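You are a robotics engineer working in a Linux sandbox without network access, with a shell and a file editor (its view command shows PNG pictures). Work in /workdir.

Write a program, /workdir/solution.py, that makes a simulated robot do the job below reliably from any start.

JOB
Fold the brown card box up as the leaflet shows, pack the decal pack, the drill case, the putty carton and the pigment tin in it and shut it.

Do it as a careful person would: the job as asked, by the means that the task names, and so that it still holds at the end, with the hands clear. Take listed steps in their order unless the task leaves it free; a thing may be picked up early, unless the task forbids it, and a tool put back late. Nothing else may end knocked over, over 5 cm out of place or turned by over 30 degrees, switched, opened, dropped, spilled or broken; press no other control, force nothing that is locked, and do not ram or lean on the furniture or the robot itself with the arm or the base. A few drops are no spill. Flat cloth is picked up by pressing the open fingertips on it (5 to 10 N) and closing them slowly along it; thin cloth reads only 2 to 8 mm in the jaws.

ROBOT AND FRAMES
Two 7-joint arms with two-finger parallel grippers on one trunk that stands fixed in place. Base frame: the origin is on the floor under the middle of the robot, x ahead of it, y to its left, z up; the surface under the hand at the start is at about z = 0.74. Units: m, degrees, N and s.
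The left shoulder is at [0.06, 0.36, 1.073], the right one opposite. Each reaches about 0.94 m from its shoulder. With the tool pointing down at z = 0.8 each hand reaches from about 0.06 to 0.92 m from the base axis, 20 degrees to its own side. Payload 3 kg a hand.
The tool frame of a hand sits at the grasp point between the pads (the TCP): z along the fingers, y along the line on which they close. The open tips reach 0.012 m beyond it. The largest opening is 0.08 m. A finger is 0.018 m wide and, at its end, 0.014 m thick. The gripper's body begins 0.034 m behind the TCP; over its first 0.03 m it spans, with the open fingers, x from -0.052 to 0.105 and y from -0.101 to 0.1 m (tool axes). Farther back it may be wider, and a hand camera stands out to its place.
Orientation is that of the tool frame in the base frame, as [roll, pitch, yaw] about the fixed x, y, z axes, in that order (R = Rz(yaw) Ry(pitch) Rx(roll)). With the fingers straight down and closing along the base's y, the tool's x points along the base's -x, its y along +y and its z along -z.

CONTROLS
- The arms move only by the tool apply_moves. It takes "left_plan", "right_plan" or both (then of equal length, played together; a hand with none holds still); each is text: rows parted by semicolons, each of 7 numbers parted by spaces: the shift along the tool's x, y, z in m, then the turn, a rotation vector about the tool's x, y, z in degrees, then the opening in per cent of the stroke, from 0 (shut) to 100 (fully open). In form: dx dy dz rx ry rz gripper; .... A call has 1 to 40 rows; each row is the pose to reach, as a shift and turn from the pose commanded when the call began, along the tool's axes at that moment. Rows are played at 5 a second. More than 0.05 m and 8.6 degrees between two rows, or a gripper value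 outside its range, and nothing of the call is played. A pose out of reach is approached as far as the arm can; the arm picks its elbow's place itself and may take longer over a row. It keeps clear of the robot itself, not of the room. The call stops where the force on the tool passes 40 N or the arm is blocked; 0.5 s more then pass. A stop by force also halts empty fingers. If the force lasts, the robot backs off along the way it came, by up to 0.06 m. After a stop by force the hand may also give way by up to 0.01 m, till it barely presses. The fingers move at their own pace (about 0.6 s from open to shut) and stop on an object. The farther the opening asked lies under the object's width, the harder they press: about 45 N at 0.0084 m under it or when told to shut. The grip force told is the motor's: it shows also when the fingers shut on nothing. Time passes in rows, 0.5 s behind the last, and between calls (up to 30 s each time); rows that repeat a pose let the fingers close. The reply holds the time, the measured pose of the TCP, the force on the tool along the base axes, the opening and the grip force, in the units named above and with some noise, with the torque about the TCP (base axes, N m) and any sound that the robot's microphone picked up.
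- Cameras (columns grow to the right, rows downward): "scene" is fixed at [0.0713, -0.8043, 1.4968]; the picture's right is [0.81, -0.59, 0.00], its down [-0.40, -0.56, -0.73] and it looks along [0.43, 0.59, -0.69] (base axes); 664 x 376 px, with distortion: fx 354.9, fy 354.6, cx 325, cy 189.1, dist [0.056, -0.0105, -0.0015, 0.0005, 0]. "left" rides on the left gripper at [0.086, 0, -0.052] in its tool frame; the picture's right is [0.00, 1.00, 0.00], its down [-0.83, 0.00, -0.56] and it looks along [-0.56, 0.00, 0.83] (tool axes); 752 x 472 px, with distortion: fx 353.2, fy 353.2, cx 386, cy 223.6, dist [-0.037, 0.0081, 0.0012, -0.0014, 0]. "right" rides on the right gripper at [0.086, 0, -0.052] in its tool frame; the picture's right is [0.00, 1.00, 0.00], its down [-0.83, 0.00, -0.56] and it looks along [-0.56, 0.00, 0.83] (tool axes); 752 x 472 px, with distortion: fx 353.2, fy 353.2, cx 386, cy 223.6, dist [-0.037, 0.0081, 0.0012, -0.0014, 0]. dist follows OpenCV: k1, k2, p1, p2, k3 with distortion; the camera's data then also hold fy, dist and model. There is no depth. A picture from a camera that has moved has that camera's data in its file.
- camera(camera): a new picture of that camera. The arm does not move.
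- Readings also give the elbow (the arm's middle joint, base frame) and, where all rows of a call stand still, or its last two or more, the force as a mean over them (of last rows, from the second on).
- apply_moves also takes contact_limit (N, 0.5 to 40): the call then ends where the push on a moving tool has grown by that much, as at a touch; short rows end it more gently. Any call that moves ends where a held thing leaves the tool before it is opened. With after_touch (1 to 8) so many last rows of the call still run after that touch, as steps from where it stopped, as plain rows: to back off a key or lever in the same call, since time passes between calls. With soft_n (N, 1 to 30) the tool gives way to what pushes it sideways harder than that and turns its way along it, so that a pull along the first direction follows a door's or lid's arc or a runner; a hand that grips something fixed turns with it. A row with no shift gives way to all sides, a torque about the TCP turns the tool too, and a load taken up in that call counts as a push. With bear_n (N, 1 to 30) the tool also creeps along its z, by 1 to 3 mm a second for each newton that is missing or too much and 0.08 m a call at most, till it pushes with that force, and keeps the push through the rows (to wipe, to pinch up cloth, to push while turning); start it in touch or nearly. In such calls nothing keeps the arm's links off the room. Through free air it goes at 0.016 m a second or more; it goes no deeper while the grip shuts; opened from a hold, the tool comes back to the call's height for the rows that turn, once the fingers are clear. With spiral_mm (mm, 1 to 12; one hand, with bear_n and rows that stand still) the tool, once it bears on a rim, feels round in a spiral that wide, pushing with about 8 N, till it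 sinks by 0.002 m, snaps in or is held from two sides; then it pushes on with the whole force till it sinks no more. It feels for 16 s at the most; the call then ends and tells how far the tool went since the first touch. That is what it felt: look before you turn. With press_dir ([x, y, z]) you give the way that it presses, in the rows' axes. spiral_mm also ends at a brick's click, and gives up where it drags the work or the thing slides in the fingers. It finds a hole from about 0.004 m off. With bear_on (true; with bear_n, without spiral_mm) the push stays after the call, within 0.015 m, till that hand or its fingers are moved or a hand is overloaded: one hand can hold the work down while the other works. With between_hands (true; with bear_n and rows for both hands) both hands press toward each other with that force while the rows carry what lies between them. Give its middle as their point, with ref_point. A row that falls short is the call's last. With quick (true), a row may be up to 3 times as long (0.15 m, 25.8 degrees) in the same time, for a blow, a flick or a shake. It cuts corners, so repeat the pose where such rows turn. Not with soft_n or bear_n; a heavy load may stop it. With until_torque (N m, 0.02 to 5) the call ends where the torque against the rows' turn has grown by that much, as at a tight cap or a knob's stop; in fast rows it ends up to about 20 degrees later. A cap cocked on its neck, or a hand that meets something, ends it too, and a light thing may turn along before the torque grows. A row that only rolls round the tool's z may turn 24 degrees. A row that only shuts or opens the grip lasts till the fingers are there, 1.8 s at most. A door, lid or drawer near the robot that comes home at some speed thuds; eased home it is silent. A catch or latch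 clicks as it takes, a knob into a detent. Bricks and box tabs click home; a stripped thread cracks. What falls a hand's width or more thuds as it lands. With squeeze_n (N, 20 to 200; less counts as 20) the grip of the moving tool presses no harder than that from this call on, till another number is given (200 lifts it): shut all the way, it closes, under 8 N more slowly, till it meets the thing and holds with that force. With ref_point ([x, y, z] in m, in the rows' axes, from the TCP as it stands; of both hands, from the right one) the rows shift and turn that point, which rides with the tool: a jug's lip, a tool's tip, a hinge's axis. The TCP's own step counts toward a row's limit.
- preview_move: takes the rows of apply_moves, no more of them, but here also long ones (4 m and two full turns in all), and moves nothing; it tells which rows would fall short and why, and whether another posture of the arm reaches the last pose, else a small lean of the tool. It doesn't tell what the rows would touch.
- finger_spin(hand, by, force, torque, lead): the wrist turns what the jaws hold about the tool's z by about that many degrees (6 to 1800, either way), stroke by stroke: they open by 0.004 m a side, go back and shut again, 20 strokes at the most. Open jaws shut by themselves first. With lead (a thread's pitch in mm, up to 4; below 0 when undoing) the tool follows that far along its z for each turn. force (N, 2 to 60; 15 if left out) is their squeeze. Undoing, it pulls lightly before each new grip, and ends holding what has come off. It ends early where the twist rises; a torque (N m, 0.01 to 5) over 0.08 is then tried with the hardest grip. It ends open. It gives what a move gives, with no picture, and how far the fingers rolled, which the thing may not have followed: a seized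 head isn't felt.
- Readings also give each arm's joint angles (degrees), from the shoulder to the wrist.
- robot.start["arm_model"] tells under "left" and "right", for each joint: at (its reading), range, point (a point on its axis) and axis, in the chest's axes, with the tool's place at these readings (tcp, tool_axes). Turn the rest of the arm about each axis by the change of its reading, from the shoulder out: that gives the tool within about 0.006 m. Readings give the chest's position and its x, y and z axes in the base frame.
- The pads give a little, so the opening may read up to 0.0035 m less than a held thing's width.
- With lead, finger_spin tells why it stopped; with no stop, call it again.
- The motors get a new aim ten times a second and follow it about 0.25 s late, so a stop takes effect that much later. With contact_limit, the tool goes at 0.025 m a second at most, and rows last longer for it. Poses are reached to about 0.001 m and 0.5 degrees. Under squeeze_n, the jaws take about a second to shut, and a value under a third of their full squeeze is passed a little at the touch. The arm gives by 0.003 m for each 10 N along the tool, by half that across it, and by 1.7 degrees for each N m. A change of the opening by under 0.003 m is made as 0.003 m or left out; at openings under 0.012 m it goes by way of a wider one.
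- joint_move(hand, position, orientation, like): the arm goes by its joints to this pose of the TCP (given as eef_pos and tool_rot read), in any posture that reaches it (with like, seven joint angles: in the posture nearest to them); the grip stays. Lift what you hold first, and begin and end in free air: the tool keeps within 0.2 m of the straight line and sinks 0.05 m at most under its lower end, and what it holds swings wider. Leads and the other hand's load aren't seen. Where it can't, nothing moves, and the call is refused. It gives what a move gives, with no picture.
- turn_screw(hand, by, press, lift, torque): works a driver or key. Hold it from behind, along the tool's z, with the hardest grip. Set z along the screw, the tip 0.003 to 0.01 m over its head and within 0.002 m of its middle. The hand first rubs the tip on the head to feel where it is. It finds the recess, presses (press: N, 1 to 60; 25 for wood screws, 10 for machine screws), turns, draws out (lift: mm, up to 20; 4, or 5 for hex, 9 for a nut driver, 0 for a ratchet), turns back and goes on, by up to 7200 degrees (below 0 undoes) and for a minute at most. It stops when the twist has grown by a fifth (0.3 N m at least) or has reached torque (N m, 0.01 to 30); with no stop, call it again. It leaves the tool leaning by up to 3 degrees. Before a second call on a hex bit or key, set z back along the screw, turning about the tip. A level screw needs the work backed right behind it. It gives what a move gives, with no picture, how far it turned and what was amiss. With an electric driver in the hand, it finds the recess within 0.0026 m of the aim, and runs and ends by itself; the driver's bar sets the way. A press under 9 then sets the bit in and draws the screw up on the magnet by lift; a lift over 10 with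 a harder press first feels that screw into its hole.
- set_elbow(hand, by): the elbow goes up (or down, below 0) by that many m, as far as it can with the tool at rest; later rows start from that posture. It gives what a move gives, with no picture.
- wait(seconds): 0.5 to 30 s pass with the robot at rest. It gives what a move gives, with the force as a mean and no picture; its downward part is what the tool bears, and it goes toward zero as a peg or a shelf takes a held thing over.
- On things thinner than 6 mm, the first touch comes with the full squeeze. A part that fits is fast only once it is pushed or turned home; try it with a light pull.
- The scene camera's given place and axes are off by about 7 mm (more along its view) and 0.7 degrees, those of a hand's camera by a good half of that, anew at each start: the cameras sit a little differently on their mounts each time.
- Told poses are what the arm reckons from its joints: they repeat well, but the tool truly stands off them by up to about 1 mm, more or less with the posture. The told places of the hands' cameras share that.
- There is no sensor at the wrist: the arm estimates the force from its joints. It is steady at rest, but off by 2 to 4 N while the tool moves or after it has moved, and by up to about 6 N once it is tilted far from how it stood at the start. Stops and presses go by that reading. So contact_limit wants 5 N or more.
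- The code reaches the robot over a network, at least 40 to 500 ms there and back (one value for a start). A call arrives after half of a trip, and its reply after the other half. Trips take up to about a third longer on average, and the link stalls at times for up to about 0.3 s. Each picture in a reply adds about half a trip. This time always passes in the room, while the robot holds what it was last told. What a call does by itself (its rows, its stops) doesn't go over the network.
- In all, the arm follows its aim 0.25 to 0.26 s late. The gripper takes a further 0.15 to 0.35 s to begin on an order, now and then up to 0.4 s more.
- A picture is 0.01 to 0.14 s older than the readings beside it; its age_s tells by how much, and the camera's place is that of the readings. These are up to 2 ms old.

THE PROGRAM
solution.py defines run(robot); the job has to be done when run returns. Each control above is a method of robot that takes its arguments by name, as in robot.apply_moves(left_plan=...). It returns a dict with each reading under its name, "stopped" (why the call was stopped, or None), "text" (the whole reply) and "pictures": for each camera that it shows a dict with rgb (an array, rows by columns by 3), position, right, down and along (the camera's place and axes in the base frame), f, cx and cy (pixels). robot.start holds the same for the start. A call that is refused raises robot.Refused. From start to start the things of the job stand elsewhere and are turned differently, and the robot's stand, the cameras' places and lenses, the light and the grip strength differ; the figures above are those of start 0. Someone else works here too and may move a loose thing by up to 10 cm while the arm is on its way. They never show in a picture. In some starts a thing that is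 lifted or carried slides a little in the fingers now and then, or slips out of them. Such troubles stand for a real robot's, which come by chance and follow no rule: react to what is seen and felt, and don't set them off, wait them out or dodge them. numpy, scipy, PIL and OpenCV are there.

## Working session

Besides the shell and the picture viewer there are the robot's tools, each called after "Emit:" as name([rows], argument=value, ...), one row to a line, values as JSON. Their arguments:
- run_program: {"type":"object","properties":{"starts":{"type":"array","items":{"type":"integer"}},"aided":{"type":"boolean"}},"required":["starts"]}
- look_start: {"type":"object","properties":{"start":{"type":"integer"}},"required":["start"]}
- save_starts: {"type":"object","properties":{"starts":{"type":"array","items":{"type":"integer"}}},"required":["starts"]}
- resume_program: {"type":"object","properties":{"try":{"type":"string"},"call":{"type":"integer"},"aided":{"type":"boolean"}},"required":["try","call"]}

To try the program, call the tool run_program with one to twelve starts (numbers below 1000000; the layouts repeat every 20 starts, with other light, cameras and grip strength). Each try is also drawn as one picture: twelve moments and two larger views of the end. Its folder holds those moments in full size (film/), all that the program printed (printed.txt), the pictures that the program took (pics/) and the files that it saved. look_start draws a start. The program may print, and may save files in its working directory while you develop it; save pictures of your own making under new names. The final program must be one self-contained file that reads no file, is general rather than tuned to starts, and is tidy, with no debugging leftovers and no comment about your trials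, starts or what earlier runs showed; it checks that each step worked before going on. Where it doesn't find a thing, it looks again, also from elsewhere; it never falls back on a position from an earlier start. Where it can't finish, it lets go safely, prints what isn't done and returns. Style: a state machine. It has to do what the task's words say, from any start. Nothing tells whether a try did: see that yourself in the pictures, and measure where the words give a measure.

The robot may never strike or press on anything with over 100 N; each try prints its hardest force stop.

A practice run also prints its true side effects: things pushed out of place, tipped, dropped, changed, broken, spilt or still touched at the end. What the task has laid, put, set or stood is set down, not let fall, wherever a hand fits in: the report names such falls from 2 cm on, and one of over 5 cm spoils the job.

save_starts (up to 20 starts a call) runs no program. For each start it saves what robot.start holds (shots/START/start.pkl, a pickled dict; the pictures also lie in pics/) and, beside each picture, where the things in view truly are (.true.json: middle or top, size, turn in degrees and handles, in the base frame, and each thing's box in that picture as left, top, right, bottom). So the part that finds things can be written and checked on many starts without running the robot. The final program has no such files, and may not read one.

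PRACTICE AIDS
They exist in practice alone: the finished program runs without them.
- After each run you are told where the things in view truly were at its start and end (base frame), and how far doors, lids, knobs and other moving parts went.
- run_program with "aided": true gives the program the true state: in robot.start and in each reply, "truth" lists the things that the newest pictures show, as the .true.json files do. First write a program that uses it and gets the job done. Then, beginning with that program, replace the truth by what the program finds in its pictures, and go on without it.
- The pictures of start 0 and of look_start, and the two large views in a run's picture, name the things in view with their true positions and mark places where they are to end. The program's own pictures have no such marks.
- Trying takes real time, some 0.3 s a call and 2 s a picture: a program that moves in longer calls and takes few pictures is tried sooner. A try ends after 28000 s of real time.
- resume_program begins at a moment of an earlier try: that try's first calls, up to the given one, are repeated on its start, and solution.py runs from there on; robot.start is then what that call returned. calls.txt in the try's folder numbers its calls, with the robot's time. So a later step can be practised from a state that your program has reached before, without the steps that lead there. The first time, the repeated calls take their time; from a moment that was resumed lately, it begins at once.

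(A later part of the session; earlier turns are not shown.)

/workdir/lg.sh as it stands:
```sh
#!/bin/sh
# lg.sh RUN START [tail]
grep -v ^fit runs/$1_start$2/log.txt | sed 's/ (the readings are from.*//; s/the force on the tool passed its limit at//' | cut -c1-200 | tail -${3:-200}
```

Emit:
run_program(starts=[40,43,45,46,49,58,59,64], aided=true)

```text
start 40: the program ran to its end; ended at 566 s after 264 calls; force stops 0; side effects: none; picture: runs/077_start40/film.png
truly, at the start (base frame, m): brown card box middle [0.416, -0.226, 0.741], turned 166.0 degrees; decal pack middle [0.406, 0.125, 0.756], turned -54.0 degrees; brown card box inside top [0.415, -0.227, 0.743], turned 166.0 degrees; drill case middle [0.383, 0.053, 0.756], turned -45.0 degrees; putty carton middle [0.464, 0.162, 0.757], turned -47.0 degrees; pigment tin middle [0.299, 0.068, 0.757], turned -50.0 degrees; brown card box left side middle [0.53, -0.255, 0.741], turned to -0.0 degrees (shut 90.0, open 0.0); box leaflet middle [0.741, -0.312, 0.873], turned -81.0 degrees; brown card box left front ear middle [0.554, -0.16, 0.741], turned to -0.0 degrees (shut 90.0, open 0.0); brown card box left back ear middle [0.506, -0.349, 0.741], turned to 0.0 degrees (shut 90.0, open 0.0); brown card box front wall middle [0.44, -0.13, 0.741], turned to -0.0 degrees (shut 90.0, open 0.0); brown card box back wall middle [0.392, -0.321, 0.741], turned to -0.0 degrees (shut 90.0, open 0.0); brown card box wall top middle [0.447, -0.101, 0.741], turned to -0.0 degrees (shut 90.0, open 0.0); brown card box left lid wing middle [0.472, -0.44, 0.741], turned to 0.0 degrees (shut 90.0, open 0.0); brown card box inner wall middle [0.454, -0.073, 0.741], turned to -0.0 degrees (shut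 90.0, open 0.0); folded blue t-shirt middle [0.687, 0.341, 0.771], turned -89.0 degrees
truly, at the end (base frame, m): brown card box middle [0.451, -0.222, 0.741], turned -180.0 degrees; brown card box wall top middle [0.45, -0.154, 0.795], turned to 89.4 degrees (shut 90.0, open 0.0); brown card box lid middle [0.451, -0.229, 0.791], turned to 94.8 degrees (shut 90.0, open 0.0); brown card box inner wall middle [0.45, -0.157, 0.768], turned to 89.9 degrees (shut 90.0, open 0.0); brown card box front wall middle [0.45, -0.15, 0.768], turned to 89.5 degrees (shut 90.0, open 0.0); brown card box lid flap middle [0.45, -0.162, 0.766], turned to 84.9 degrees (shut 90.0, open 0.0); brown card box right front ear middle [0.388, -0.154, 0.768], turned to 89.6 degrees (shut 90.0, open 0.0); brown card box right lid wing middle [0.367, -0.227, 0.772], turned to 98.8 degrees (shut 90.0, open 0.0); brown card box left lid wing middle [0.535, -0.226, 0.772], turned to 99.0 degrees (shut 90.0, open 0.0); brown card box right side middle [0.359, -0.223, 0.768], turned to 89.7 degrees (shut 90.0, open 0.0); brown card box left side middle [0.542, -0.221, 0.768], turned to 89.7 degrees (shut 90.0, open 0.0); brown card box back wall middle [0.451, -0.295, 0.768], turned to 87.8 degrees (shut 90.0, open 0.0); brown card box right back ear middle [0.389, -0.291, 0.768], turned to 89.7 degrees (shut 90.0, open 0.0); supplies board middle [0.394, 0.102, 0.744], turned -50.0 degrees; box leaflet middle [0.764, -0.3, 0.873], turned -86.0 degrees
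truly, parts that move: brown card box left side turns from 90 (shut) to 0 (open) degrees: -0 at the start, -0 to 150.2 on the way, 89.7 at the end; brown card box left front ear turns from 90 (shut) to 0 (open) degrees: -0 at the start, -33.9 to 163.2 on the way, 89.6 at the end; brown card box left back ear turns from 90 (shut) to 0 (open) degrees: 0 at the start, -34.2 to 165.1 on the way, 89.7 at the end; brown card box front wall turns from 90 (shut) to 0 (open) degrees: -0 at the start, -0.1 to 90.8 on the way, 89.5 at the end; brown card box back wall turns from 90 (shut) to 0 (open) degrees: -0 at the start, -0.4 to 90.6 on the way, 87.8 at the end; brown card box wall top turns from 90 (shut) to 0 (open) degrees: -0 at the start, -0.7 to 97 on the way, 89.4 at the end; brown card box left lid wing turns from 90 (shut) to 0 (open) degrees: 0 at the start, 0 to 172 on the way, 99 at the end; brown card box inner wall turns from 90 (shut) to 0 (open) degrees: -0 at the start, -0 to 110 on the way, 89.9 at the end
The box is folded, packed and shut.

start 43: the program ran to its end; ended at 616 s after 218 calls; force stops 7, the hardest at 48 N; side effects: none; picture: runs/077_start43/film.png
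truly, at the start (base frame, m): brown card box middle [0.437, -0.297, 0.741], turned -8.0 degrees; decal pack middle [0.392, 0.14, 0.756], turned 168.0 degrees; brown card box inside top [0.437, -0.295, 0.743], turned -8.0 degrees; drill case middle [0.362, 0.209, 0.756], turned 177.0 degrees; putty carton middle [0.373, 0.074, 0.757], turned 175.0 degrees; pigment tin middle [0.434, 0.254, 0.757], turned 172.0 degrees; brown card box right back ear middle [0.568, -0.218, 0.741], turned to 0.0 degrees (shut 90.0, open 0.0); brown card box right side middle [0.553, -0.314, 0.741], turned to -0.0 degrees (shut 90.0, open 0.0); brown card box right lid wing middle [0.571, -0.121, 0.741], turned to 0.0 degrees (shut 90.0, open 0.0); brown card box back wall middle [0.451, -0.2, 0.741], turned to -0.0 degrees (shut 90.0, open 0.0); box leaflet middle [0.8, -0.192, 0.873], turned -82.0 degrees; brown card box lid middle [0.465, -0.108, 0.741], turned to 0.0 degrees (shut 90.0, open 0.0); brown card box right front ear middle [0.539, -0.411, 0.741], turned to -0.0 degrees (shut 90.0, open 0.0); folded blue t-shirt middle [0.687, 0.341, 0.771], turned -89.0 degrees; brown card box front wall middle [0.422, -0.394, 0.741], turned to -0.0 degrees (shut 90.0, open 0.0); supplies board middle [0.386, 0.165, 0.744], turned 172.0 degrees
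truly, at the end (base frame, m): brown card box middle [0.497, -0.227, 0.742], turned -168.0 degrees; decal pack middle [0.392, 0.14, 0.756], turned 168.0 degrees; brown card box inside top [0.497, -0.229, 0.743], turned -168.0 degrees; drill case middle [0.362, 0.209, 0.756], turned 177.0 degrees; putty carton middle [0.373, 0.074, 0.757], turned 175.0 degrees; pigment tin middle [0.434, 0.254, 0.757], turned 172.0 degrees; brown card box inner wall middle [0.478, -0.139, 0.798], turned to 53.1 degrees (shut 90.0, open 0.0); brown card box wall top middle [0.474, -0.118, 0.78], turned to 51.5 degrees (shut 90.0, open 0.0); brown card box lid middle [0.536, -0.414, 0.743], turned to 2.0 degrees (shut 90.0, open 0.0); brown card box left front ear middle [0.545, -0.15, 0.769], turned to 95.3 degrees (shut 90.0, open 0.0); brown card box front wall middle [0.478, -0.137, 0.759], turned to 41.2 degrees (shut 90.0, open 0.0); brown card box right front ear middle [0.422, -0.176, 0.769], turned to 95.1 degrees (shut 90.0, open 0.0); brown card box lid flap middle [0.554, -0.501, 0.746], turned to 1.2 degrees (shut 90.0, open 0.0); brown card box back wall middle [0.517, -0.323, 0.742], turned to -0.8 degrees (shut 90.0, open 0.0); brown card box right lid wing middle [0.432, -0.439, 0.743], turned to 0.3 degrees (shut 90.0, open 0.0); brown card box right back ear middle [0.449, -0.305, 0.769], turned to 93.9 degrees (shut 90.0, open 0.0)
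truly, parts that move: brown card box right back ear turns from 90 (shut) to 0 (open) degrees: 0 at the start, -35.9 to 162.4 on the way, 93.9 at the end; brown card box right side turns from 90 (shut) to 0 (open) degrees: -0 at the start, -0 to 150.6 on the way, 88.9 at the end; brown card box right lid wing turns from 90 (shut) to 0 (open) degrees: 0 at the start, 0 to 0.3 on the way, 0.3 at the end; brown card box back wall turns from 90 (shut) to 0 (open) degrees: -0 at the start, -3.1 to 1.9 on the way, -0.8 at the end; brown card box lid turns from 90 (shut) to 0 (open) degrees: 0 at the start, -0.2 to 18.3 on the way, 2 at the end; brown card box right front ear turns from 90 (shut) to 0 (open) degrees: -0 at the start, -35.5 to 163.4 on the way, 95.1 at the end; brown card box front wall turns from 90 (shut) to 0 (open) degrees: -0 at the start, -0.2 to 90.6 on the way, 41.2 at the end; brown card box lid flap turns from 90 (shut) to 0 (open) degrees: 0 at the start, 0 to 4.6 on the way, 1.2 at the end
fold: a move ended early (stopped in row 2 (right hand): the force on the tool passed its limit at 40 N (the readings are from after the stop))
fold: a move ended early (stopped in row 26 (left hand): the force on the tool passed its limit at 45 N (the readings are from after the stop))
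fold: a move ended early (stopped in row 27 (left hand): the force on the tool passed its limit at 48 N (the readings are from after the stop))
fold: a move ended early (stopped in row 27 (left hand): the force on the tool passed its limit at 42 N (the readings are from after the stop))
fold: a move ended early (stopped in row 27 (left hand): the force on the tool passed its limit at 45 N (the readings are from after the stop))
fold: a move ended early (stopped in row 27 (left hand): the force on the tool passed its limit at 46 N (the readings are from after the stop))
fold: a move ended early (stopped in row 27 (left hand): the force on the tool passed its limit at 44 N (the readings are from after the stop))
Not done: inner wall, wing, flap, back wall, decal pack, drill case, pigment tin, putty carton, lid, lid press

start 45: the program ran to its end; ended at 591 s after 245 calls; force stops 0; side effects: none; picture: runs/077_start45/film.png
truly, at the start (base frame, m): brown card box middle [0.502, -0.159, 0.741], turned 161.0 degrees; decal pack middle [0.487, 0.15, 0.756], turned -72.0 degrees; brown card box inside top [0.502, -0.161, 0.743], turned 161.0 degrees; drill case middle [0.442, 0.089, 0.756], turned -63.0 degrees; putty carton middle [0.554, 0.165, 0.757], turned -65.0 degrees; pigment tin middle [0.367, 0.129, 0.757], turned -68.0 degrees; brown card box left back ear middle [0.582, -0.29, 0.741], turned to 0.0 degrees (shut 90.0, open 0.0); brown card box back wall middle [0.47, -0.252, 0.741], turned to -0.0 degrees (shut 90.0, open 0.0); brown card box left side middle [0.614, -0.198, 0.741], turned to -0.0 degrees (shut 90.0, open 0.0); brown card box left lid wing middle [0.54, -0.378, 0.741], turned to 0.0 degrees (shut 90.0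, open 0.0); brown card box lid middle [0.44, -0.34, 0.741], turned to 0.0 degrees (shut 90.0, open 0.0); brown card box left front ear middle [0.646, -0.105, 0.741], turned to -0.0 degrees (shut 90.0, open 0.0); brown card box front wall middle [0.534, -0.066, 0.741], turned to -0.0 degrees (shut 90.0, open 0.0); brown card box right back ear middle [0.359, -0.213, 0.741], turned to 0.0 degrees (shut 90.0, open 0.0); brown card box right side middle [0.391, -0.12, 0.741], turned to -0.0 degrees (shut 90.0, open 0.0); brown card box right lid wing middle [0.338, -0.308, 0.741], turned to 0.0 degrees (shut 90.0, open 0.0)
truly, at the end (base frame, m): brown card box middle [0.493, -0.216, 0.741], turned -169.0 degrees; brown card box wall top middle [0.48, -0.149, 0.795], turned to 90.5 degrees (shut 90.0, open 0.0); brown card box lid middle [0.495, -0.223, 0.791], turned to 95.0 degrees (shut 90.0, open 0.0); brown card box inner wall middle [0.481, -0.153, 0.768], turned to 88.8 degrees (shut 90.0, open 0.0); brown card box front wall middle [0.479, -0.146, 0.768], turned to 89.5 degrees (shut 90.0, open 0.0); brown card box lid flap middle [0.482, -0.157, 0.766], turned to 84.7 degrees (shut 90.0, open 0.0); brown card box right front ear middle [0.419, -0.162, 0.768], turned to 89.6 degrees (shut 90.0, open 0.0); brown card box right lid wing middle [0.412, -0.238, 0.771], turned to 99.4 degrees (shut 90.0, open 0.0); brown card box left lid wing middle [0.577, -0.205, 0.771], turned to 99.0 degrees (shut 90.0, open 0.0); brown card box right side middle [0.404, -0.234, 0.768], turned to 89.7 degrees (shut 90.0, open 0.0); brown card box left side middle [0.583, -0.198, 0.768], turned to 89.7 degrees (shut 90.0, open 0.0); brown card box back wall middle [0.508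, -0.288, 0.768], turned to 87.8 degrees (shut 90.0, open 0.0); box leaflet middle [0.792, -0.078, 0.873], turned -74.0 degrees; supplies board middle [0.468, 0.132, 0.744], turned -68.0 degrees
truly, parts that move: brown card box left back ear turns from 90 (shut) to 0 (open) degrees: 0 at the start, -29.5 to 162.7 on the way, 89.6 at the end; brown card box back wall turns from 90 (shut) to 0 (open) degrees: -0 at the start, -0.2 to 90.6 on the way, 87.8 at the end; brown card box left side turns from 90 (shut) to 0 (open) degrees: -0 at the start, -0 to 148.9 on the way, 89.7 at the end; brown card box left lid wing turns from 90 (shut) to 0 (open) degrees: 0 at the start, 0 to 172 on the way, 99 at the end; brown card box lid turns from 90 (shut) to 0 (open) degrees: 0 at the start, -1 to 95 on the way, 95 at the end; brown card box left front ear turns from 90 (shut) to 0 (open) degrees: -0 at the start, -29.1 to 164.6 on the way, 89.6 at the end; brown card box front wall turns from 90 (shut) to 0 (open) degrees: -0 at the start, -0.2 to 90.5 on the way, 89.5 at the end; brown card box right back ear turns from 90 (shut) to 0 (open) degrees: 0 at the start, -41.2 to 163.4 on the way, 89.6 at the end
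The box is folded, packed and shut.

start 46: the program ran to its end; ended at 286 s after 139 calls; force stops 0; side effects: none; picture: runs/077_start46/film.png
truly, at the start (base frame, m): brown card box middle [0.51, -0.171, 0.741], turned -178.0 degrees; decal pack middle [0.425, 0.104, 0.756], turned 85.0 degrees; brown card box inside top [0.51, -0.173, 0.743], turned -178.0 degrees; drill case middle [0.49, 0.142, 0.756], turned 94.0 degrees; putty carton middle [0.357, 0.115, 0.757], turned 92.0 degrees; pigment tin middle [0.543, 0.076, 0.757], turned 89.0 degrees; brown card box back wall middle [0.514, -0.269, 0.741], turned to -0.0 degrees (shut 90.0, open 0.0); brown card box right back ear middle [0.396, -0.273, 0.741], turned to 0.0 degrees (shut 90.0, open 0.0); brown card box right side middle [0.392, -0.176, 0.741], turned to -0.0 degrees (shut 90.0, open 0.0); brown card box lid middle [0.517, -0.362, 0.741], turned to 0.0 degrees (shut 90.0, open 0.0); brown card box right lid wing middle [0.411, -0.369, 0.741], turned to 0.0 degrees (shut 90.0, open 0.0); brown card box left back ear middle [0.632, -0.264, 0.741], turned to 0.0 degrees (shut 90.0, open 0.0); supplies board middle [0.449, 0.113, 0.744], turned 89.0 degrees; brown card box left side middle [0.628, -0.166, 0.741], turned to -0.0 degrees (shut 90.0, open 0.0); brown card box front wall middle [0.506, -0.073, 0.741], turned to -0.0 degrees (shut 90.0, open 0.0); brown card box left lid wing middle [0.624, -0.361, 0.741], turned to 0.0 degrees (shut 90.0, open 0.0)
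truly, at the end (base frame, m): brown card box middle [0.492, -0.299, 0.742], turned -180.0 degrees; decal pack middle [0.425, 0.104, 0.756], turned 85.0 degrees; brown card box inside top [0.492, -0.301, 0.743], turned -180.0 degrees; drill case middle [0.49, 0.142, 0.756], turned 94.0 degrees; putty carton middle [0.357, 0.115, 0.757], turned 92.0 degrees; pigment tin middle [0.543, 0.076, 0.757], turned 89.0 degrees; brown card box lid middle [0.492, -0.49, 0.742], turned to -0.0 degrees (shut 90.0, open 0.0); brown card box right front ear middle [0.392, -0.202, 0.768], turned to -15.7 degrees (shut 90.0, open 0.0); brown card box right side middle [0.4, -0.299, 0.768], turned to 88.7 degrees (shut 90.0, open 0.0); brown card box lid flap middle [0.492, -0.579, 0.742], turned to 0.1 degrees (shut 90.0, open 0.0); brown card box back wall middle [0.492, -0.397, 0.742], turned to 0.0 degrees (shut 90.0, open 0.0); brown card box front wall middle [0.492, -0.201, 0.742], turned to -0.0 degrees (shut 90.0, open 0.0); brown card box left back ear middle [0.557, -0.364, 0.77], turned to 96.1 degrees (shut 90.0, open 0.0); brown card box left lid wing middle [0.599, -0.493, 0.742], turned to 0.1 degrees (shut 90.0, open 0.0); brown card box right back ear middle [0.429, -0.365, 0.769], turned to 94.1 degrees (shut 90.0, open 0.0); brown card box wall top middle [0.492, -0.171, 0.742], turned to -0.1 degrees (shut 90.0, open 0.0)
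truly, parts that move: brown card box back wall turns from 90 (shut) to 0 (open) degrees: -0 at the start, -0.2 to 0.1 on the way, 0 at the end; brown card box right back ear turns from 90 (shut) to 0 (open) degrees: 0 at the start, -39.8 to 163.4 on the way, 94.1 at the end; brown card box right side turns from 90 (shut) to 0 (open) degrees: -0 at the start, -0 to 151.6 on the way, 88.7 at the end; brown card box lid turns from 90 (shut) to 0 (open) degrees: 0 at the start, 0 to 0 on the way, -0 at the end; brown card box right lid wing turns from 90 (shut) to 0 (open) degrees: 0 at the start, 0 to 0.1 on the way, 0.1 at the end; brown card box left back ear turns from 90 (shut) to 0 (open) degrees: 0 at the start, -27.4 to 164.7 on the way, 96.1 at the end; brown card box left side turns from 90 (shut) to 0 (open) degrees: -0 at the start, -0 to 148 on the way, 84.9 at the end; brown card box front wall turns from 90 (shut) to 0 (open) degrees: -0 at the start, -0.3 to 0.1 on the way, -0 at the end
Not done: front ear, front wall, inner wall, wing, flap, back wall, decal pack, drill case, pigment tin, putty carton, lid, lid press

start 49: the program ran to its end; ended at 514 s after 221 calls; force stops 7, the hardest at 50 N; side effects: none; picture: runs/077_start49/film.png
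truly, at the start (base frame, m): brown card box middle [0.402, -0.03, 0.741], turned -156.0 degrees; decal pack middle [0.448, 0.274, 0.756], turned 166.0 degrees; brown card box inside top [0.402, -0.032, 0.743], turned -156.0 degrees; drill case middle [0.42, 0.345, 0.756], turned 175.0 degrees; putty carton middle [0.426, 0.209, 0.757], turned 173.0 degrees; pigment tin middle [0.494, 0.387, 0.757], turned 170.0 degrees; supplies board middle [0.442, 0.3, 0.744], turned 170.0 degrees; box leaflet middle [0.745, -0.15, 0.873], turned -99.0 degrees; brown card box left side middle [0.509, 0.018, 0.741], turned to -0.0 degrees (shut 90.0, open 0.0); brown card box left back ear middle [0.549, -0.071, 0.741], turned to 0.0 degrees (shut 90.0, open 0.0); brown card box left front ear middle [0.469, 0.107, 0.741], turned to -0.0 degrees (shut 90.0, open 0.0); brown card box left lid wing middle [0.579, -0.164, 0.741], turned to 0.0 degrees (shut 90.0, open 0.0); brown card box back wall middle [0.442, -0.12, 0.741], turned to -0.0 degrees (shut 90.0, open 0.0); brown card box front wall middle [0.361, 0.06, 0.741], turned to -0.0 degrees (shut 90.0, open 0.0); folded blue t-shirt middle [0.687, 0.49, 0.771], turned -89.0 degrees; brown card box inner wall middle [0.337, 0.114, 0.741], turned to -0.0 degrees (shut 90.0, open 0.0)
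truly, at the end (base frame, m): brown card box middle [0.429, -0.181, 0.742], turned -179.0 degrees; decal pack middle [0.448, 0.275, 0.756], turned 166.0 degrees; brown card box inside top [0.429, -0.182, 0.744], turned -179.0 degrees; drill case middle [0.42, 0.345, 0.756], turned 175.0 degrees; putty carton middle [0.426, 0.21, 0.757], turned 173.0 degrees; pigment tin middle [0.494, 0.387, 0.757], turned 170.0 degrees; brown card box inner wall middle [0.427, -0.089, 0.799], turned to 68.3 degrees (shut 90.0, open 0.0); brown card box wall top middle [0.426, -0.069, 0.78], turned to 33.4 degrees (shut 90.0, open 0.0); brown card box lid middle [0.434, -0.372, 0.745], turned to 4.5 degrees (shut 90.0, open 0.0); brown card box left front ear middle [0.491, -0.113, 0.769], turned to 94.1 degrees (shut 90.0, open 0.0); brown card box front wall middle [0.427, -0.089, 0.759], turned to 42.2 degrees (shut 90.0, open 0.0); brown card box right front ear middle [0.365, -0.116, 0.768], turned to 93.4 degrees (shut 90.0, open 0.0); brown card box lid flap middle [0.437, -0.46, 0.751], turned to 0.8 degrees (shut 90.0, open 0.0); brown card box back wall middle [0.432, -0.279, 0.742], turned to -1.5 degrees (shut 90.0, open 0.0); brown card box right lid wing middle [0.327, -0.378, 0.746], turned to 0.4 degrees (shut 90.0, open 0.0); brown card box left lid wing middle [0.541, -0.372, 0.746], turned to 0.5 degrees (shut 90.0, open 0.0)
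truly, parts that move: brown card box left side turns from 90 (shut) to 0 (open) degrees: -0 at the start, -0 to 149 on the way, 87.3 at the end; brown card box left back ear turns from 90 (shut) to 0 (open) degrees: 0 at the start, -29.9 to 161.3 on the way, 92.1 at the end; brown card box left front ear turns from 90 (shut) to 0 (open) degrees: -0 at the start, -29.6 to 163 on the way, 94.1 at the end; brown card box left lid wing turns from 90 (shut) to 0 (open) degrees: 0 at the start, 0 to 0.5 on the way, 0.5 at the end; brown card box back wall turns from 90 (shut) to 0 (open) degrees: -0 at the start, -2.5 to 0.1 on the way, -1.5 at the end; brown card box front wall turns from 90 (shut) to 0 (open) degrees: -0 at the start, -0.2 to 90.6 on the way, 42.2 at the end; brown card box inner wall turns from 90 (shut) to 0 (open) degrees: -0 at the start, -0 to 123 on the way, 68.3 at the end; brown card box wall top turns from 90 (shut) to 0 (open) degrees: -0 at the start, -0.7 to 60.3 on the way, 33.4 at the end
fold: a move ended early (stopped in row 5 (right hand): the force on the tool passed its limit at 50 N (the readings are from after the stop))
fold: a move ended early (stopped in row 26 (left hand): the force on the tool passed its limit at 49 N (the readings are from after the stop))
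fold: a move ended early (stopped in row 26 (left hand): the force on the tool passed its limit at 45 N (the readings are from after the stop))
fold: a move ended early (stopped in row 26 (left hand): the force on the tool passed its limit at 49 N (the readings are from after the stop))
fold: a move ended early (stopped in row 26 (left hand): the force on the tool passed its limit at 47 N (the readings are from after the stop))
fold: a move ended early (stopped in row 26 (left hand): the force on the tool passed its limit at 49 N (the readings are from after the stop))
fold: a move ended early (stopped in row 26 (left hand): the force on the tool passed its limit at 48 N (the readings are from after the stop))
Not done: inner wall, wing, flap, back wall, decal pack, drill case, pigment tin, putty carton, lid, lid press

start 58: the program ran to its end; ended at 599 s after 233 calls; force stops 7, the hardest at 50 N; side effects: none; picture: runs/077_start58/film.png
truly, at the start (base frame, m): brown card box middle [0.689, -0.217, 0.741], turned 145.0 degrees; decal pack middle [0.635, 0.142, 0.756], turned 171.0 degrees; brown card box inside top [0.688, -0.218, 0.743], turned 145.0 degrees; drill case middle [0.6, 0.209, 0.756], turned -180.0 degrees; putty carton middle [0.619, 0.075, 0.757], turned 178.0 degrees; pigment tin middle [0.67, 0.259, 0.757], turned 175.0 degrees; supplies board middle [0.627, 0.167, 0.744], turned 175.0 degrees; brown card box right back ear middle [0.537, -0.229, 0.741], turned to 0.0 degrees (shut 90.0, open 0.0); brown card box back wall middle [0.633, -0.297, 0.741], turned to -0.0 degrees (shut 90.0, open 0.0); brown card box right side middle [0.593, -0.149, 0.741], turned to 0.0 degrees (shut 90.0, open 0.0); brown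 card box right lid wing middle [0.49, -0.314, 0.741], turned to 0.0 degrees (shut 90.0, open 0.0); brown card box lid middle [0.579, -0.373, 0.741], turned to -0.0 degrees (shut 90.0, open 0.0); brown card box left back ear middle [0.73, -0.365, 0.741], turned to 0.0 degrees (shut 90.0, open 0.0); brown card box right front ear middle [0.649, -0.069, 0.741], turned to -0.0 degrees (shut 90.0, open 0.0); brown card box front wall middle [0.746, -0.137, 0.741], turned to -0.0 degrees (shut 90.0, open 0.0); brown card box left side middle [0.786, -0.285, 0.741], turned to -0.0 degrees (shut 90.0, open 0.0)
truly, at the end (base frame, m): brown card box middle [0.564, -0.196, 0.742], turned -178.0 degrees; decal pack middle [0.635, 0.142, 0.756], turned 171.0 degrees; brown card box inside top [0.564, -0.198, 0.743], turned -178.0 degrees; drill case middle [0.6, 0.209, 0.756], turned -180.0 degrees; putty carton middle [0.619, 0.075, 0.757], turned 178.0 degrees; pigment tin middle [0.67, 0.259, 0.757], turned 175.0 degrees; brown card box inner wall middle [0.56, -0.106, 0.806], turned to 72.3 degrees (shut 90.0, open 0.0); brown card box wall top middle [0.56, -0.088, 0.785], turned to 14.8 degrees (shut 90.0, open 0.0); brown card box lid middle [0.572, -0.387, 0.741], turned to 0.0 degrees (shut 90.0, open 0.0); brown card box front wall middle [0.56, -0.107, 0.762], turned to 48.9 degrees (shut 90.0, open 0.0); brown card box left front ear middle [0.625, -0.128, 0.769], turned to 94.8 degrees (shut 90.0, open 0.0); brown card box right front ear middle [0.498, -0.133, 0.769], turned to 93.8 degrees (shut 90.0, open 0.0); brown card box back wall middle [0.568, -0.294, 0.742], turned to -0.1 degrees (shut 90.0, open 0.0); brown card box lid flap middle [0.576, -0.476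, 0.742], turned to 1.1 degrees (shut 90.0, open 0.0); brown card box left back ear middle [0.631, -0.26, 0.769], turned to 92.8 degrees (shut 90.0, open 0.0); brown card box right back ear middle [0.504, -0.265, 0.769], turned to 93.3 degrees (shut 90.0, open 0.0)
truly, parts that move: brown card box right back ear turns from 90 (shut) to 0 (open) degrees: 0 at the start, -32.4 to 162.5 on the way, 93.3 at the end; brown card box back wall turns from 90 (shut) to 0 (open) degrees: -0 at the start, -6.9 to 2.6 on the way, -0.1 at the end; brown card box right side turns from 90 (shut) to 0 (open) degrees: 0 at the start, 0 to 149.6 on the way, 88.3 at the end; brown card box right lid wing turns from 90 (shut) to 0 (open) degrees: 0 at the start, 0 to 0.4 on the way, 0.3 at the end; brown card box lid turns from 90 (shut) to 0 (open) degrees: -0 at the start, -0.2 to 5.5 on the way, 0 at the end; brown card box left back ear turns from 90 (shut) to 0 (open) degrees: 0 at the start, -27.5 to 163.3 on the way, 92.8 at the end; brown card box right front ear turns from 90 (shut) to 0 (open) degrees: -0 at the start, -32 to 162.3 on the way, 93.8 at the end; brown card box front wall turns from 90 (shut) to 0 (open) degrees: -0 at the start, -0.1 to 90.3 on the way, 48.9 at the end
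fold: a move ended early (stopped in row 31 (right hand): the force on the tool passed its limit at 40 N (the readings are from after the stop))
fold: a move ended early (stopped in row 10 (right hand): the force on the tool passed its limit at 46 N (the readings are from after the stop))
fold: a move ended early (stopped in row 26 (left hand): the force on the tool passed its limit at 47 N (the readings are from after the stop))
fold: a move ended early (stopped in row 26 (left hand): the force on the tool passed its limit at 50 N (the readings are from after the stop))
fold: a move ended early (stopped in row 27 (left hand): the force on the tool passed its limit at 44 N (the readings are from after the stop))
fold: a move ended early (stopped in row 27 (left hand): the force on the tool passed its limit at 46 N (the readings are from after the stop))
fold: a move ended early (stopped in row 26 (left hand): the force on the tool passed its limit at 46 N (the readings are from after the stop))
Not done: inner wall, wing, flap, back wall, decal pack, drill case, pigment tin, putty carton, lid, lid press

start 59: the program ran to its end; ended at 507 s after 211 calls; force stops 0; side effects: none; picture: runs/077_start59/film.png
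truly, at the start (base frame, m): brown card box middle [0.419, -0.207, 0.741], turned 166.0 degrees; decal pack middle [0.433, 0.175, 0.756], turned -7.0 degrees; brown card box inside top [0.419, -0.209, 0.743], turned 166.0 degrees; drill case middle [0.469, 0.109, 0.756], turned 2.0 degrees; putty carton middle [0.446, 0.242, 0.757], turned 0.0 degrees; pigment tin middle [0.401, 0.057, 0.757], turned -3.0 degrees; brown card box left side middle [0.533, -0.236, 0.741], turned to -0.0 degrees (shut 90.0, open 0.0); brown card box left back ear middle [0.509, -0.331, 0.741], turned to 0.0 degrees (shut 90.0, open 0.0); box leaflet middle [0.834, -0.146, 0.873], turned -83.0 degrees; brown card box left front ear middle [0.558, -0.142, 0.741], turned to -0.0 degrees (shut 90.0, open 0.0); brown card box left lid wing middle [0.474, -0.422, 0.741], turned to 0.0 degrees (shut 90.0, open 0.0); supplies board middle [0.441, 0.15, 0.744], turned -3.0 degrees; brown card box back wall middle [0.395, -0.302, 0.741], turned to -0.0 degrees (shut 90.0, open 0.0); brown card box front wall middle [0.443, -0.112, 0.741], turned to -0.0 degrees (shut 90.0, open 0.0); brown card box lid middle [0.371, -0.392, 0.741], turned to -0.0 degrees (shut 90.0, open 0.0); brown card box wall top middle [0.451, -0.083, 0.741], turned to -0.0 degrees (shut 90.0, open 0.0)
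truly, at the end (base frame, m): brown card box middle [0.501, -0.242, 0.742], turned -176.0 degrees; decal pack middle [0.433, 0.175, 0.756], turned -7.0 degrees; brown card box inside top [0.501, -0.244, 0.743], turned -176.0 degrees; drill case middle [0.469, 0.109, 0.756], turned 2.0 degrees; putty carton middle [0.446, 0.242, 0.757], turned 0.0 degrees; pigment tin middle [0.401, 0.057, 0.757], turned -3.0 degrees; brown card box lid middle [0.513, -0.433, 0.741], turned to 0.0 degrees (shut 90.0, open 0.0); brown card box left front ear middle [0.561, -0.172, 0.77], turned to 94.2 degrees (shut 90.0, open 0.0); brown card box inner wall middle [0.491, -0.093, 0.776], turned to 9.4 degrees (shut 90.0, open 0.0); brown card box right front ear middle [0.433, -0.18, 0.769], turned to 92.8 degrees (shut 90.0, open 0.0); brown card box wall top middle [0.493, -0.117, 0.759], turned to 10.8 degrees (shut 90.0, open 0.0); brown card box front wall middle [0.494, -0.145, 0.749], turned to 17.2 degrees (shut 90.0, open 0.0); brown card box lid flap middle [0.519, -0.521, 0.742], turned to 0.2 degrees (shut 90.0, open 0.0); brown card box back wall middle [0.507, -0.34, 0.742], turned to -0.1 degrees (shut 90.0, open 0.0); brown card box left back ear middle [0.569, -0.304, 0.77], turned to 93.5 degrees (shut 90.0, open 0.0); brown card box right back ear middle [0.442, -0.313, 0.769], turned to 92.8 degrees (shut 90.0, open 0.0)
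truly, parts that move: brown card box left side turns from 90 (shut) to 0 (open) degrees: -0 at the start, -0 to 150 on the way, 85.7 at the end; brown card box left back ear turns from 90 (shut) to 0 (open) degrees: 0 at the start, -33.3 to 166.4 on the way, 93.5 at the end; brown card box left front ear turns from 90 (shut) to 0 (open) degrees: -0 at the start, -32.9 to 163.7 on the way, 94.2 at the end; brown card box left lid wing turns from 90 (shut) to 0 (open) degrees: 0 at the start, 0 to 0.2 on the way, 0.2 at the end; brown card box back wall turns from 90 (shut) to 0 (open) degrees: -0 at the start, -0.5 to 4.4 on the way, -0.1 at the end; brown card box front wall turns from 90 (shut) to 0 (open) degrees: -0 at the start, -0.2 to 27.2 on the way, 17.2 at the end; brown card box lid turns from 90 (shut) to 0 (open) degrees: -0 at the start, -0 to 4.3 on the way, 0 at the end; brown card box wall top turns from 90 (shut) to 0 (open) degrees: -0 at the start, -0.7 to 28.5 on the way, 10.8 at the end
fold: the inner wall is not in the fingers
fold: the inner wall is not in the fingers
fold: the inner wall is not in the fingers
fold: the inner wall is not in the fingers
fold: the inner wall is not in the fingers
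fold: the inner wall is not in the fingers
fold: the inner wall is not in the fingers
Not done: front wall, inner wall, wing, flap, back wall, decal pack, drill case, pigment tin, putty carton, lid, lid press

start 64: the program ran to its end; ended at 579 s after 271 calls; force stops 2, the hardest at 40 N; side effects: none; picture: runs/077_start64/film.png
truly, at the start (base frame, m): brown card box middle [0.448, -0.187, 0.741], turned 165.0 degrees; decal pack middle [0.62, 0.138, 0.756], turned -90.0 degrees; brown card box inside top [0.447, -0.189, 0.743], turned 165.0 degrees; drill case middle [0.559, 0.093, 0.756], turned -81.0 degrees; putty carton middle [0.689, 0.133, 0.757], turned -83.0 degrees; pigment tin middle [0.5, 0.154, 0.757], turned -86.0 degrees; brown card box front wall middle [0.473, -0.092, 0.741], turned to -0.0 degrees (shut 90.0, open 0.0); brown card box left side middle [0.562, -0.217, 0.741], turned to -0.0 degrees (shut 90.0, open 0.0); brown card box wall top middle [0.48, -0.063, 0.741], turned to -0.0 degrees (shut 90.0, open 0.0); brown card box left front ear middle [0.587, -0.123, 0.741], turned to -0.0 degrees (shut 90.0, open 0.0); brown card box inner wall middle [0.488, -0.035, 0.741], turned to 0.0 degrees (shut 90.0, open 0.0); brown card box back wall middle [0.423, -0.282, 0.741], turned to -0.0 degrees (shut 90.0, open 0.0); brown card box left back ear middle [0.537, -0.311, 0.741], turned to 0.0 degrees (shut 90.0, open 0.0); brown card box right side middle [0.333, -0.157, 0.741], turned to -0.0 degrees (shut 90.0, open 0.0); supplies board middle [0.597, 0.126, 0.744], turned -86.0 degrees; brown card box right front ear middle [0.358, -0.063, 0.741], turned to -0.0 degrees (shut 90.0, open 0.0)
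truly, at the end (base frame, m): brown card box middle [0.466, -0.262, 0.741], turned -168.0 degrees; brown card box wall top middle [0.452, -0.195, 0.795], turned to 85.8 degrees (shut 90.0, open 0.0); brown card box lid middle [0.468, -0.268, 0.791], turned to 94.6 degrees (shut 90.0, open 0.0); brown card box inner wall middle [0.453, -0.198, 0.769], turned to 93.5 degrees (shut 90.0, open 0.0); brown card box front wall middle [0.451, -0.191, 0.768], turned to 89.5 degrees (shut 90.0, open 0.0); brown card box lid flap middle [0.454, -0.203, 0.766], turned to 85.1 degrees (shut 90.0, open 0.0); brown card box right front ear middle [0.391, -0.208, 0.768], turned to 89.6 degrees (shut 90.0, open 0.0); brown card box left lid wing middle [0.549, -0.248, 0.771], turned to 98.7 degrees (shut 90.0, open 0.0); brown card box right lid wing middle [0.385, -0.283, 0.771], turned to 98.6 degrees (shut 90.0, open 0.0); brown card box left side middle [0.556, -0.242, 0.768], turned to 89.7 degrees (shut 90.0, open 0.0); brown card box right side middle [0.377, -0.281, 0.768], turned to 89.7 degrees (shut 90.0, open 0.0); brown card box back wall middle [0.481, -0.332, 0.768], turned to 88.2 degrees (shut 90.0, open 0.0); brown card box right back ear middle [0.42, -0.342, 0.768], turned to 89.5 degrees (shut 90.0, open 0.0); box leaflet middle [0.783, -0.271, 0.873], turned -78.0 degrees; supplies board middle [0.597, 0.126, 0.744], turned -86.0 degrees
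truly, parts that move: brown card box front wall turns from 90 (shut) to 0 (open) degrees: -0 at the start, -0.2 to 90.5 on the way, 89.5 at the end; brown card box left side turns from 90 (shut) to 0 (open) degrees: -0 at the start, -0 to 150.2 on the way, 89.7 at the end; brown card box wall top turns from 90 (shut) to 0 (open) degrees: -0 at the start, -0.7 to 97.4 on the way, 85.8 at the end; brown card box left front ear turns from 90 (shut) to 0 (open) degrees: -0 at the start, -33.9 to 162.2 on the way, 89.6 at the end; brown card box inner wall turns from 90 (shut) to 0 (open) degrees: 0 at the start, 0 to 107.6 on the way, 93.5 at the end; brown card box back wall turns from 90 (shut) to 0 (open) degrees: -0 at the start, -0.5 to 90.7 on the way, 88.2 at the end; brown card box left back ear turns from 90 (shut) to 0 (open) degrees: 0 at the start, -34.3 to 165.9 on the way, 89.5 at the end; brown card box right side turns from 90 (shut) to 0 (open) degrees: -0 at the start, -0 to 150.7 on the way, 89.7 at the end
fold: a move ended early (stopped in row 12 (left hand): the force on the tool passed its limit at 40 N (the readings are from after the stop))
fold: a move ended early (stopped in row 12 (left hand): the force on the tool passed its limit at 40 N (the readings are from after the stop))
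The box is folded, packed and shut.
```

```bash
cd /workdir && for s in 40 43 45 49 58 59 64; do echo "--- $s"; ./lg.sh 077 $s 900 | sed -n '/== fold \[(.front wall/,$p' | grep -E 'lifted|pushed|gripped|swung|rolled|down|trouble|not made|fold seen|>>' | head -9 | sed 's/ g[0-9]* F/ F/g' | cut -c1-135; done; echo; ./lg.sh 077 46 14 | cut -c1-150
```

```text
--- 40
#131 284s lifted l[-1 -121 46] F[1 -6 3] r[1 199 5] F[-2 5 18] T=27 I=21 | box [-0.3 2.8 0.1] 
#133 288s pushed l[-1 -97 47] F[1 -3 1] F=12 I=33
#134 291s gripped l[1 -131 37] F[0 9 1] r[1 195 5] F[0 -1 18] F=4 T=37 I=29 | box [0.4 4.7 0.4] 2
#136 295s swung l[-1 -61 89] F[0 -3 1] F=83 T=16 I=8 B=3 | box [-0.7 4.8 0.2] 3
#138 301s rolled l[0 -10 54] F[2 -1 13] ef+=96 ef-=98 F=91 T=70 I=33 B=-0
#141 306s fold seen l[0 -76 190] F[2 1 -1] F=50 T=36 I=16 | box [-0.3 -1. 0.2] 
#142 316s down l[0 -62 15] F[2 4 3] S-=90 ef+=90 ef-=90 F=89 T=97 I=51
   >> 148 ['heard: click, click']
#151 332s fold seen l[0 -70 191] F[1 0 1]
--- 43
#126 340s lifted l[-1 -122 45] F[-1 -10 1] r[1 201 5] F[0 7 17] T=27 I=21 | box [0.1 2.3 0. ] 
#128 345s pushed l[-1 -98 48] F[0 -7 2] T=34 I=41
#129 348s gripped l[0 -134 37] F[0 3 -3] F=6 T=40 I=28
#131 353s swung l[0 -61 89] F[-1 -4 0] F=87 T=15 I=7
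#133 359s rolled l[0 -11 52] F[0 -1 10] F=91 T=74 I=35
#136 365s fold seen l[0 -73 190] F[1 -1 -1] r[0 196 5] F[0 3 18] F=51 T=40 I=17 | box [-0.2 -1.8 0.3] 
#137 378s down l[0 -60 16] F[0 1 3] S-=90 ef+=90 ef-=90 F=89 T=97 I=49
   >> 145 ['stopped in row 2 (right hand):  40 N
#145 393s trouble l[1 -66 89] F[-1 -1 2] r[-1 191 6] F[1 -2 1] F=52 T=52 I=53 | box [1.9 -8.3 0.8] 
--- 45
#119 292s lifted l[-1 -121 45] F[-1 -8 3] r[0 199 5] F[-1 6 17] T=29 I=20 | box [0.3 2.2 0.1] 
#121 297s pushed l[-1 -98 49] F[-1 -6 6] T=53
#122 299s gripped l[0 -134 37] F[0 3 2] F=2 T=57 I=14 | box [0.7 1. 0.2] 
#124 304s swung l[-1 -61 88] F[-1 -2 1] r[0 197 5] F[0 3 17] F=87 T=22 I=2
#126 310s rolled l[0 -11 51] F[-1 1 8] S-=91 ef+=91 ef-=93 T=92 I=18
#129 316s fold seen l[0 -72 189] F[-1 -1 -1] F=48 T=51 I=8 | box [0.3 -2. 0.4] 
#130 328s down l[0 -61 16] F[1 2 5] ef-=91 F=90 T=98 I=48
   >> 135 ['heard: click, click']
#138 343s fold seen l[0 -70 191] F[1 -1 0] I=100
--- 49
#131 283s lifted l[-2 -122 46] F[-2 -9 4] r[1 198 5] F[-3 3 21] F=3 T=28 I=18 | box [-0.8 2.3 -0.2] 
#133 288s pushed l[-2 -99 53] F[-2 -2 5] F=1 T=19 I=57
#134 290s gripped l[-2 -136 37] F[-3 0 1]
#136 294s swung l[-1 -60 93] F[-1 -4 10] F=85 T=9 I=18
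#138 300s rolled l[-1 -11 51] F[1 -1 7] ef-=91 T=27 I=98
#141 306s fold seen l[1 -73 190] F[-1 -1 1] F=48 T=12 I=54 | box [0.1 -0.3 0.5] 
#142 317s down l[-1 -61 15] F[-1 3 3] S-=88 ef+=90 F=88 T=23 I=122
   >> 150 ['stopped in row 5 (right hand):  50 N
#150 330s trouble l[-2 -69 113] F[-2 0 0] r[2 187 8] F[0 -1 0] ef-=89 F=52 T=32 I=71 B=-2 L=3 | box [12. -12.1 3.2] 
--- 58
#120 293s lifted l[0 -122 45] F[0 -9 3] r[1 200 5] F[-4 2 18] F=2 T=27 I=18 | box [0.8 2.7 -0. ] 
#122 298s pushed l[0 -98 46] F[-1 -3 0] F=5 T=20 I=48
#123 300s gripped l[1 -134 37] F[1 1 -1]
#125 305s swung l[0 -60 89] F[1 -4 1] F=86 T=8 I=16 | box [-0.6 3.9 -0.5] 1
#127 311s rolled l[0 -9 52] F[-1 0 7] F=90 T=31 I=92
#130 317s fold seen l[3 -73 191] F[0 -2 0] F=50 T=15 I=50 | box [1.3 -0.1 0.4] 
   >> 131 ['stopped in row 31 (right hand):  40 N
#131 328s trouble l[1 -58 17] F[0 -1 0] r[1 195 5] F[-1 -1 0] ef+=90 ef-=89 F=87 T=24 I=108 | box [1.6 -5.1 0.3] 
!! not made ('inner wall', 0) 0 {'F': 49, 'T': 60, 'I': 7, 'S-': 84, 'S+': 88}
--- 59
#115 262s lifted l[0 -118 45] F[0 -1 -1] r[0 199 5] F[0 6 18] | box [0.1 3.9 -0.1] 
#117 266s pushed l[0 -96 47] F[0 -2 -1]
#118 269s gripped l[0 -135 36] F[1 2 -1]
#118 269s trouble
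!! not made ('front wall', 0) 0 {'F': 0, 'T': 0, 'I': 0, 'S-': 86, 'S+': 89}
#133 304s lifted l[-2 -121 44] F[-1 -9 3] r[0 199 5] F[-4 5 21] T=28 I=19 | box [0.2 3.4 -0.1] 
#135 308s pushed l[0 -97 47] F[0 -3 1] F=8 T=20 I=16 B=4 L=2 | box [-0.2 3.5 -0.3] 7
#136 311s gripped l[1 -130 37] F[-1 11 1] r[1 198 5] F[-2 1 22] F=10 T=17 I=19 | box [1.2 2.4 -0. ] 6
#136 311s trouble | box [1.2 2.4 -0. ] 6
--- 64
#143 306s lifted l[-1 -122 45] F[-2 -9 3] r[1 199 5] F[0 3 21] F=2 T=26 I=18 | box [-3.3 3. 0. ] 
#145 310s pushed l[-1 -99 52] F[2 -9 11] F=-0 T=39 I=34 | box [-4. 5.1 -0.2] 
#146 313s gripped l[0 -133 38] F[-2 3 0] F=3 T=45 I=25 | box [-3.7 4. -0.1] 
#148 317s swung l[0 -61 88] F[-2 -5 0] F=85 T=19 I=7
#150 323s rolled l[0 -10 51] F[-2 0 7] S+=90 S-=90 ef+=91 ef-=90 T=86 I=29
#153 328s fold seen l[1 -73 189] F[0 -2 0] F=46 T=47 I=14 | box [-3.1 1.2 -0. ] 
#154 340s down l[0 -60 16] F[-1 2 3] F=89 T=97 I=50
   >> 160 ['heard: click, click']
#163 355s fold seen l[0 -71 191] F[-1 0 0] T=80 I=100 | box [-2.9 0.9 0.1] 

#96 222s find_box seen r[-1 190 170] g80 F[1 0 1]
#100 229s hold !!LOST r[0 197 5] g80 F[-3 -2 20]
#103 232s find_box seen r[-1 190 170] g80 F[1 0 1] | box [4.3 -0.1 0.4] 
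#107 240s hold !!LOST l[40 -70 190] g80 F[-1 1 0] r[0 196 5] g80 F[-2 -3 20]
#110 243s find_box seen r[-1 190 170] g80 F[0 1 1]
#115 252s hold !!LOST r[0 197 5] g80 F[-3 -1 22]
#118 255s find_box seen r[-1 191 171] g80 F[1 1 1]
#122 262s hold !!LOST l[41 -70 190] g80 F[0 2 0] r[-1 196 5] g80 F[-2 -2 20]
#125 265s find_box seen r[0 189 170] g80 F[1 -1 -1]
#129 272s hold !!LOST r[0 196 5] g80 F[-1 -3 18]
#132 275s find_box seen r[0 191 169] g80 F[3 2 1]
#136 282s hold !!LOST r[0 195 5] g80 F[-2 1 20]
#139 285s find_box seen r[-2 190 170] g80 F[1 -1 -1]
== leave [('front ear', 1)] [ 496 -298  179]
```

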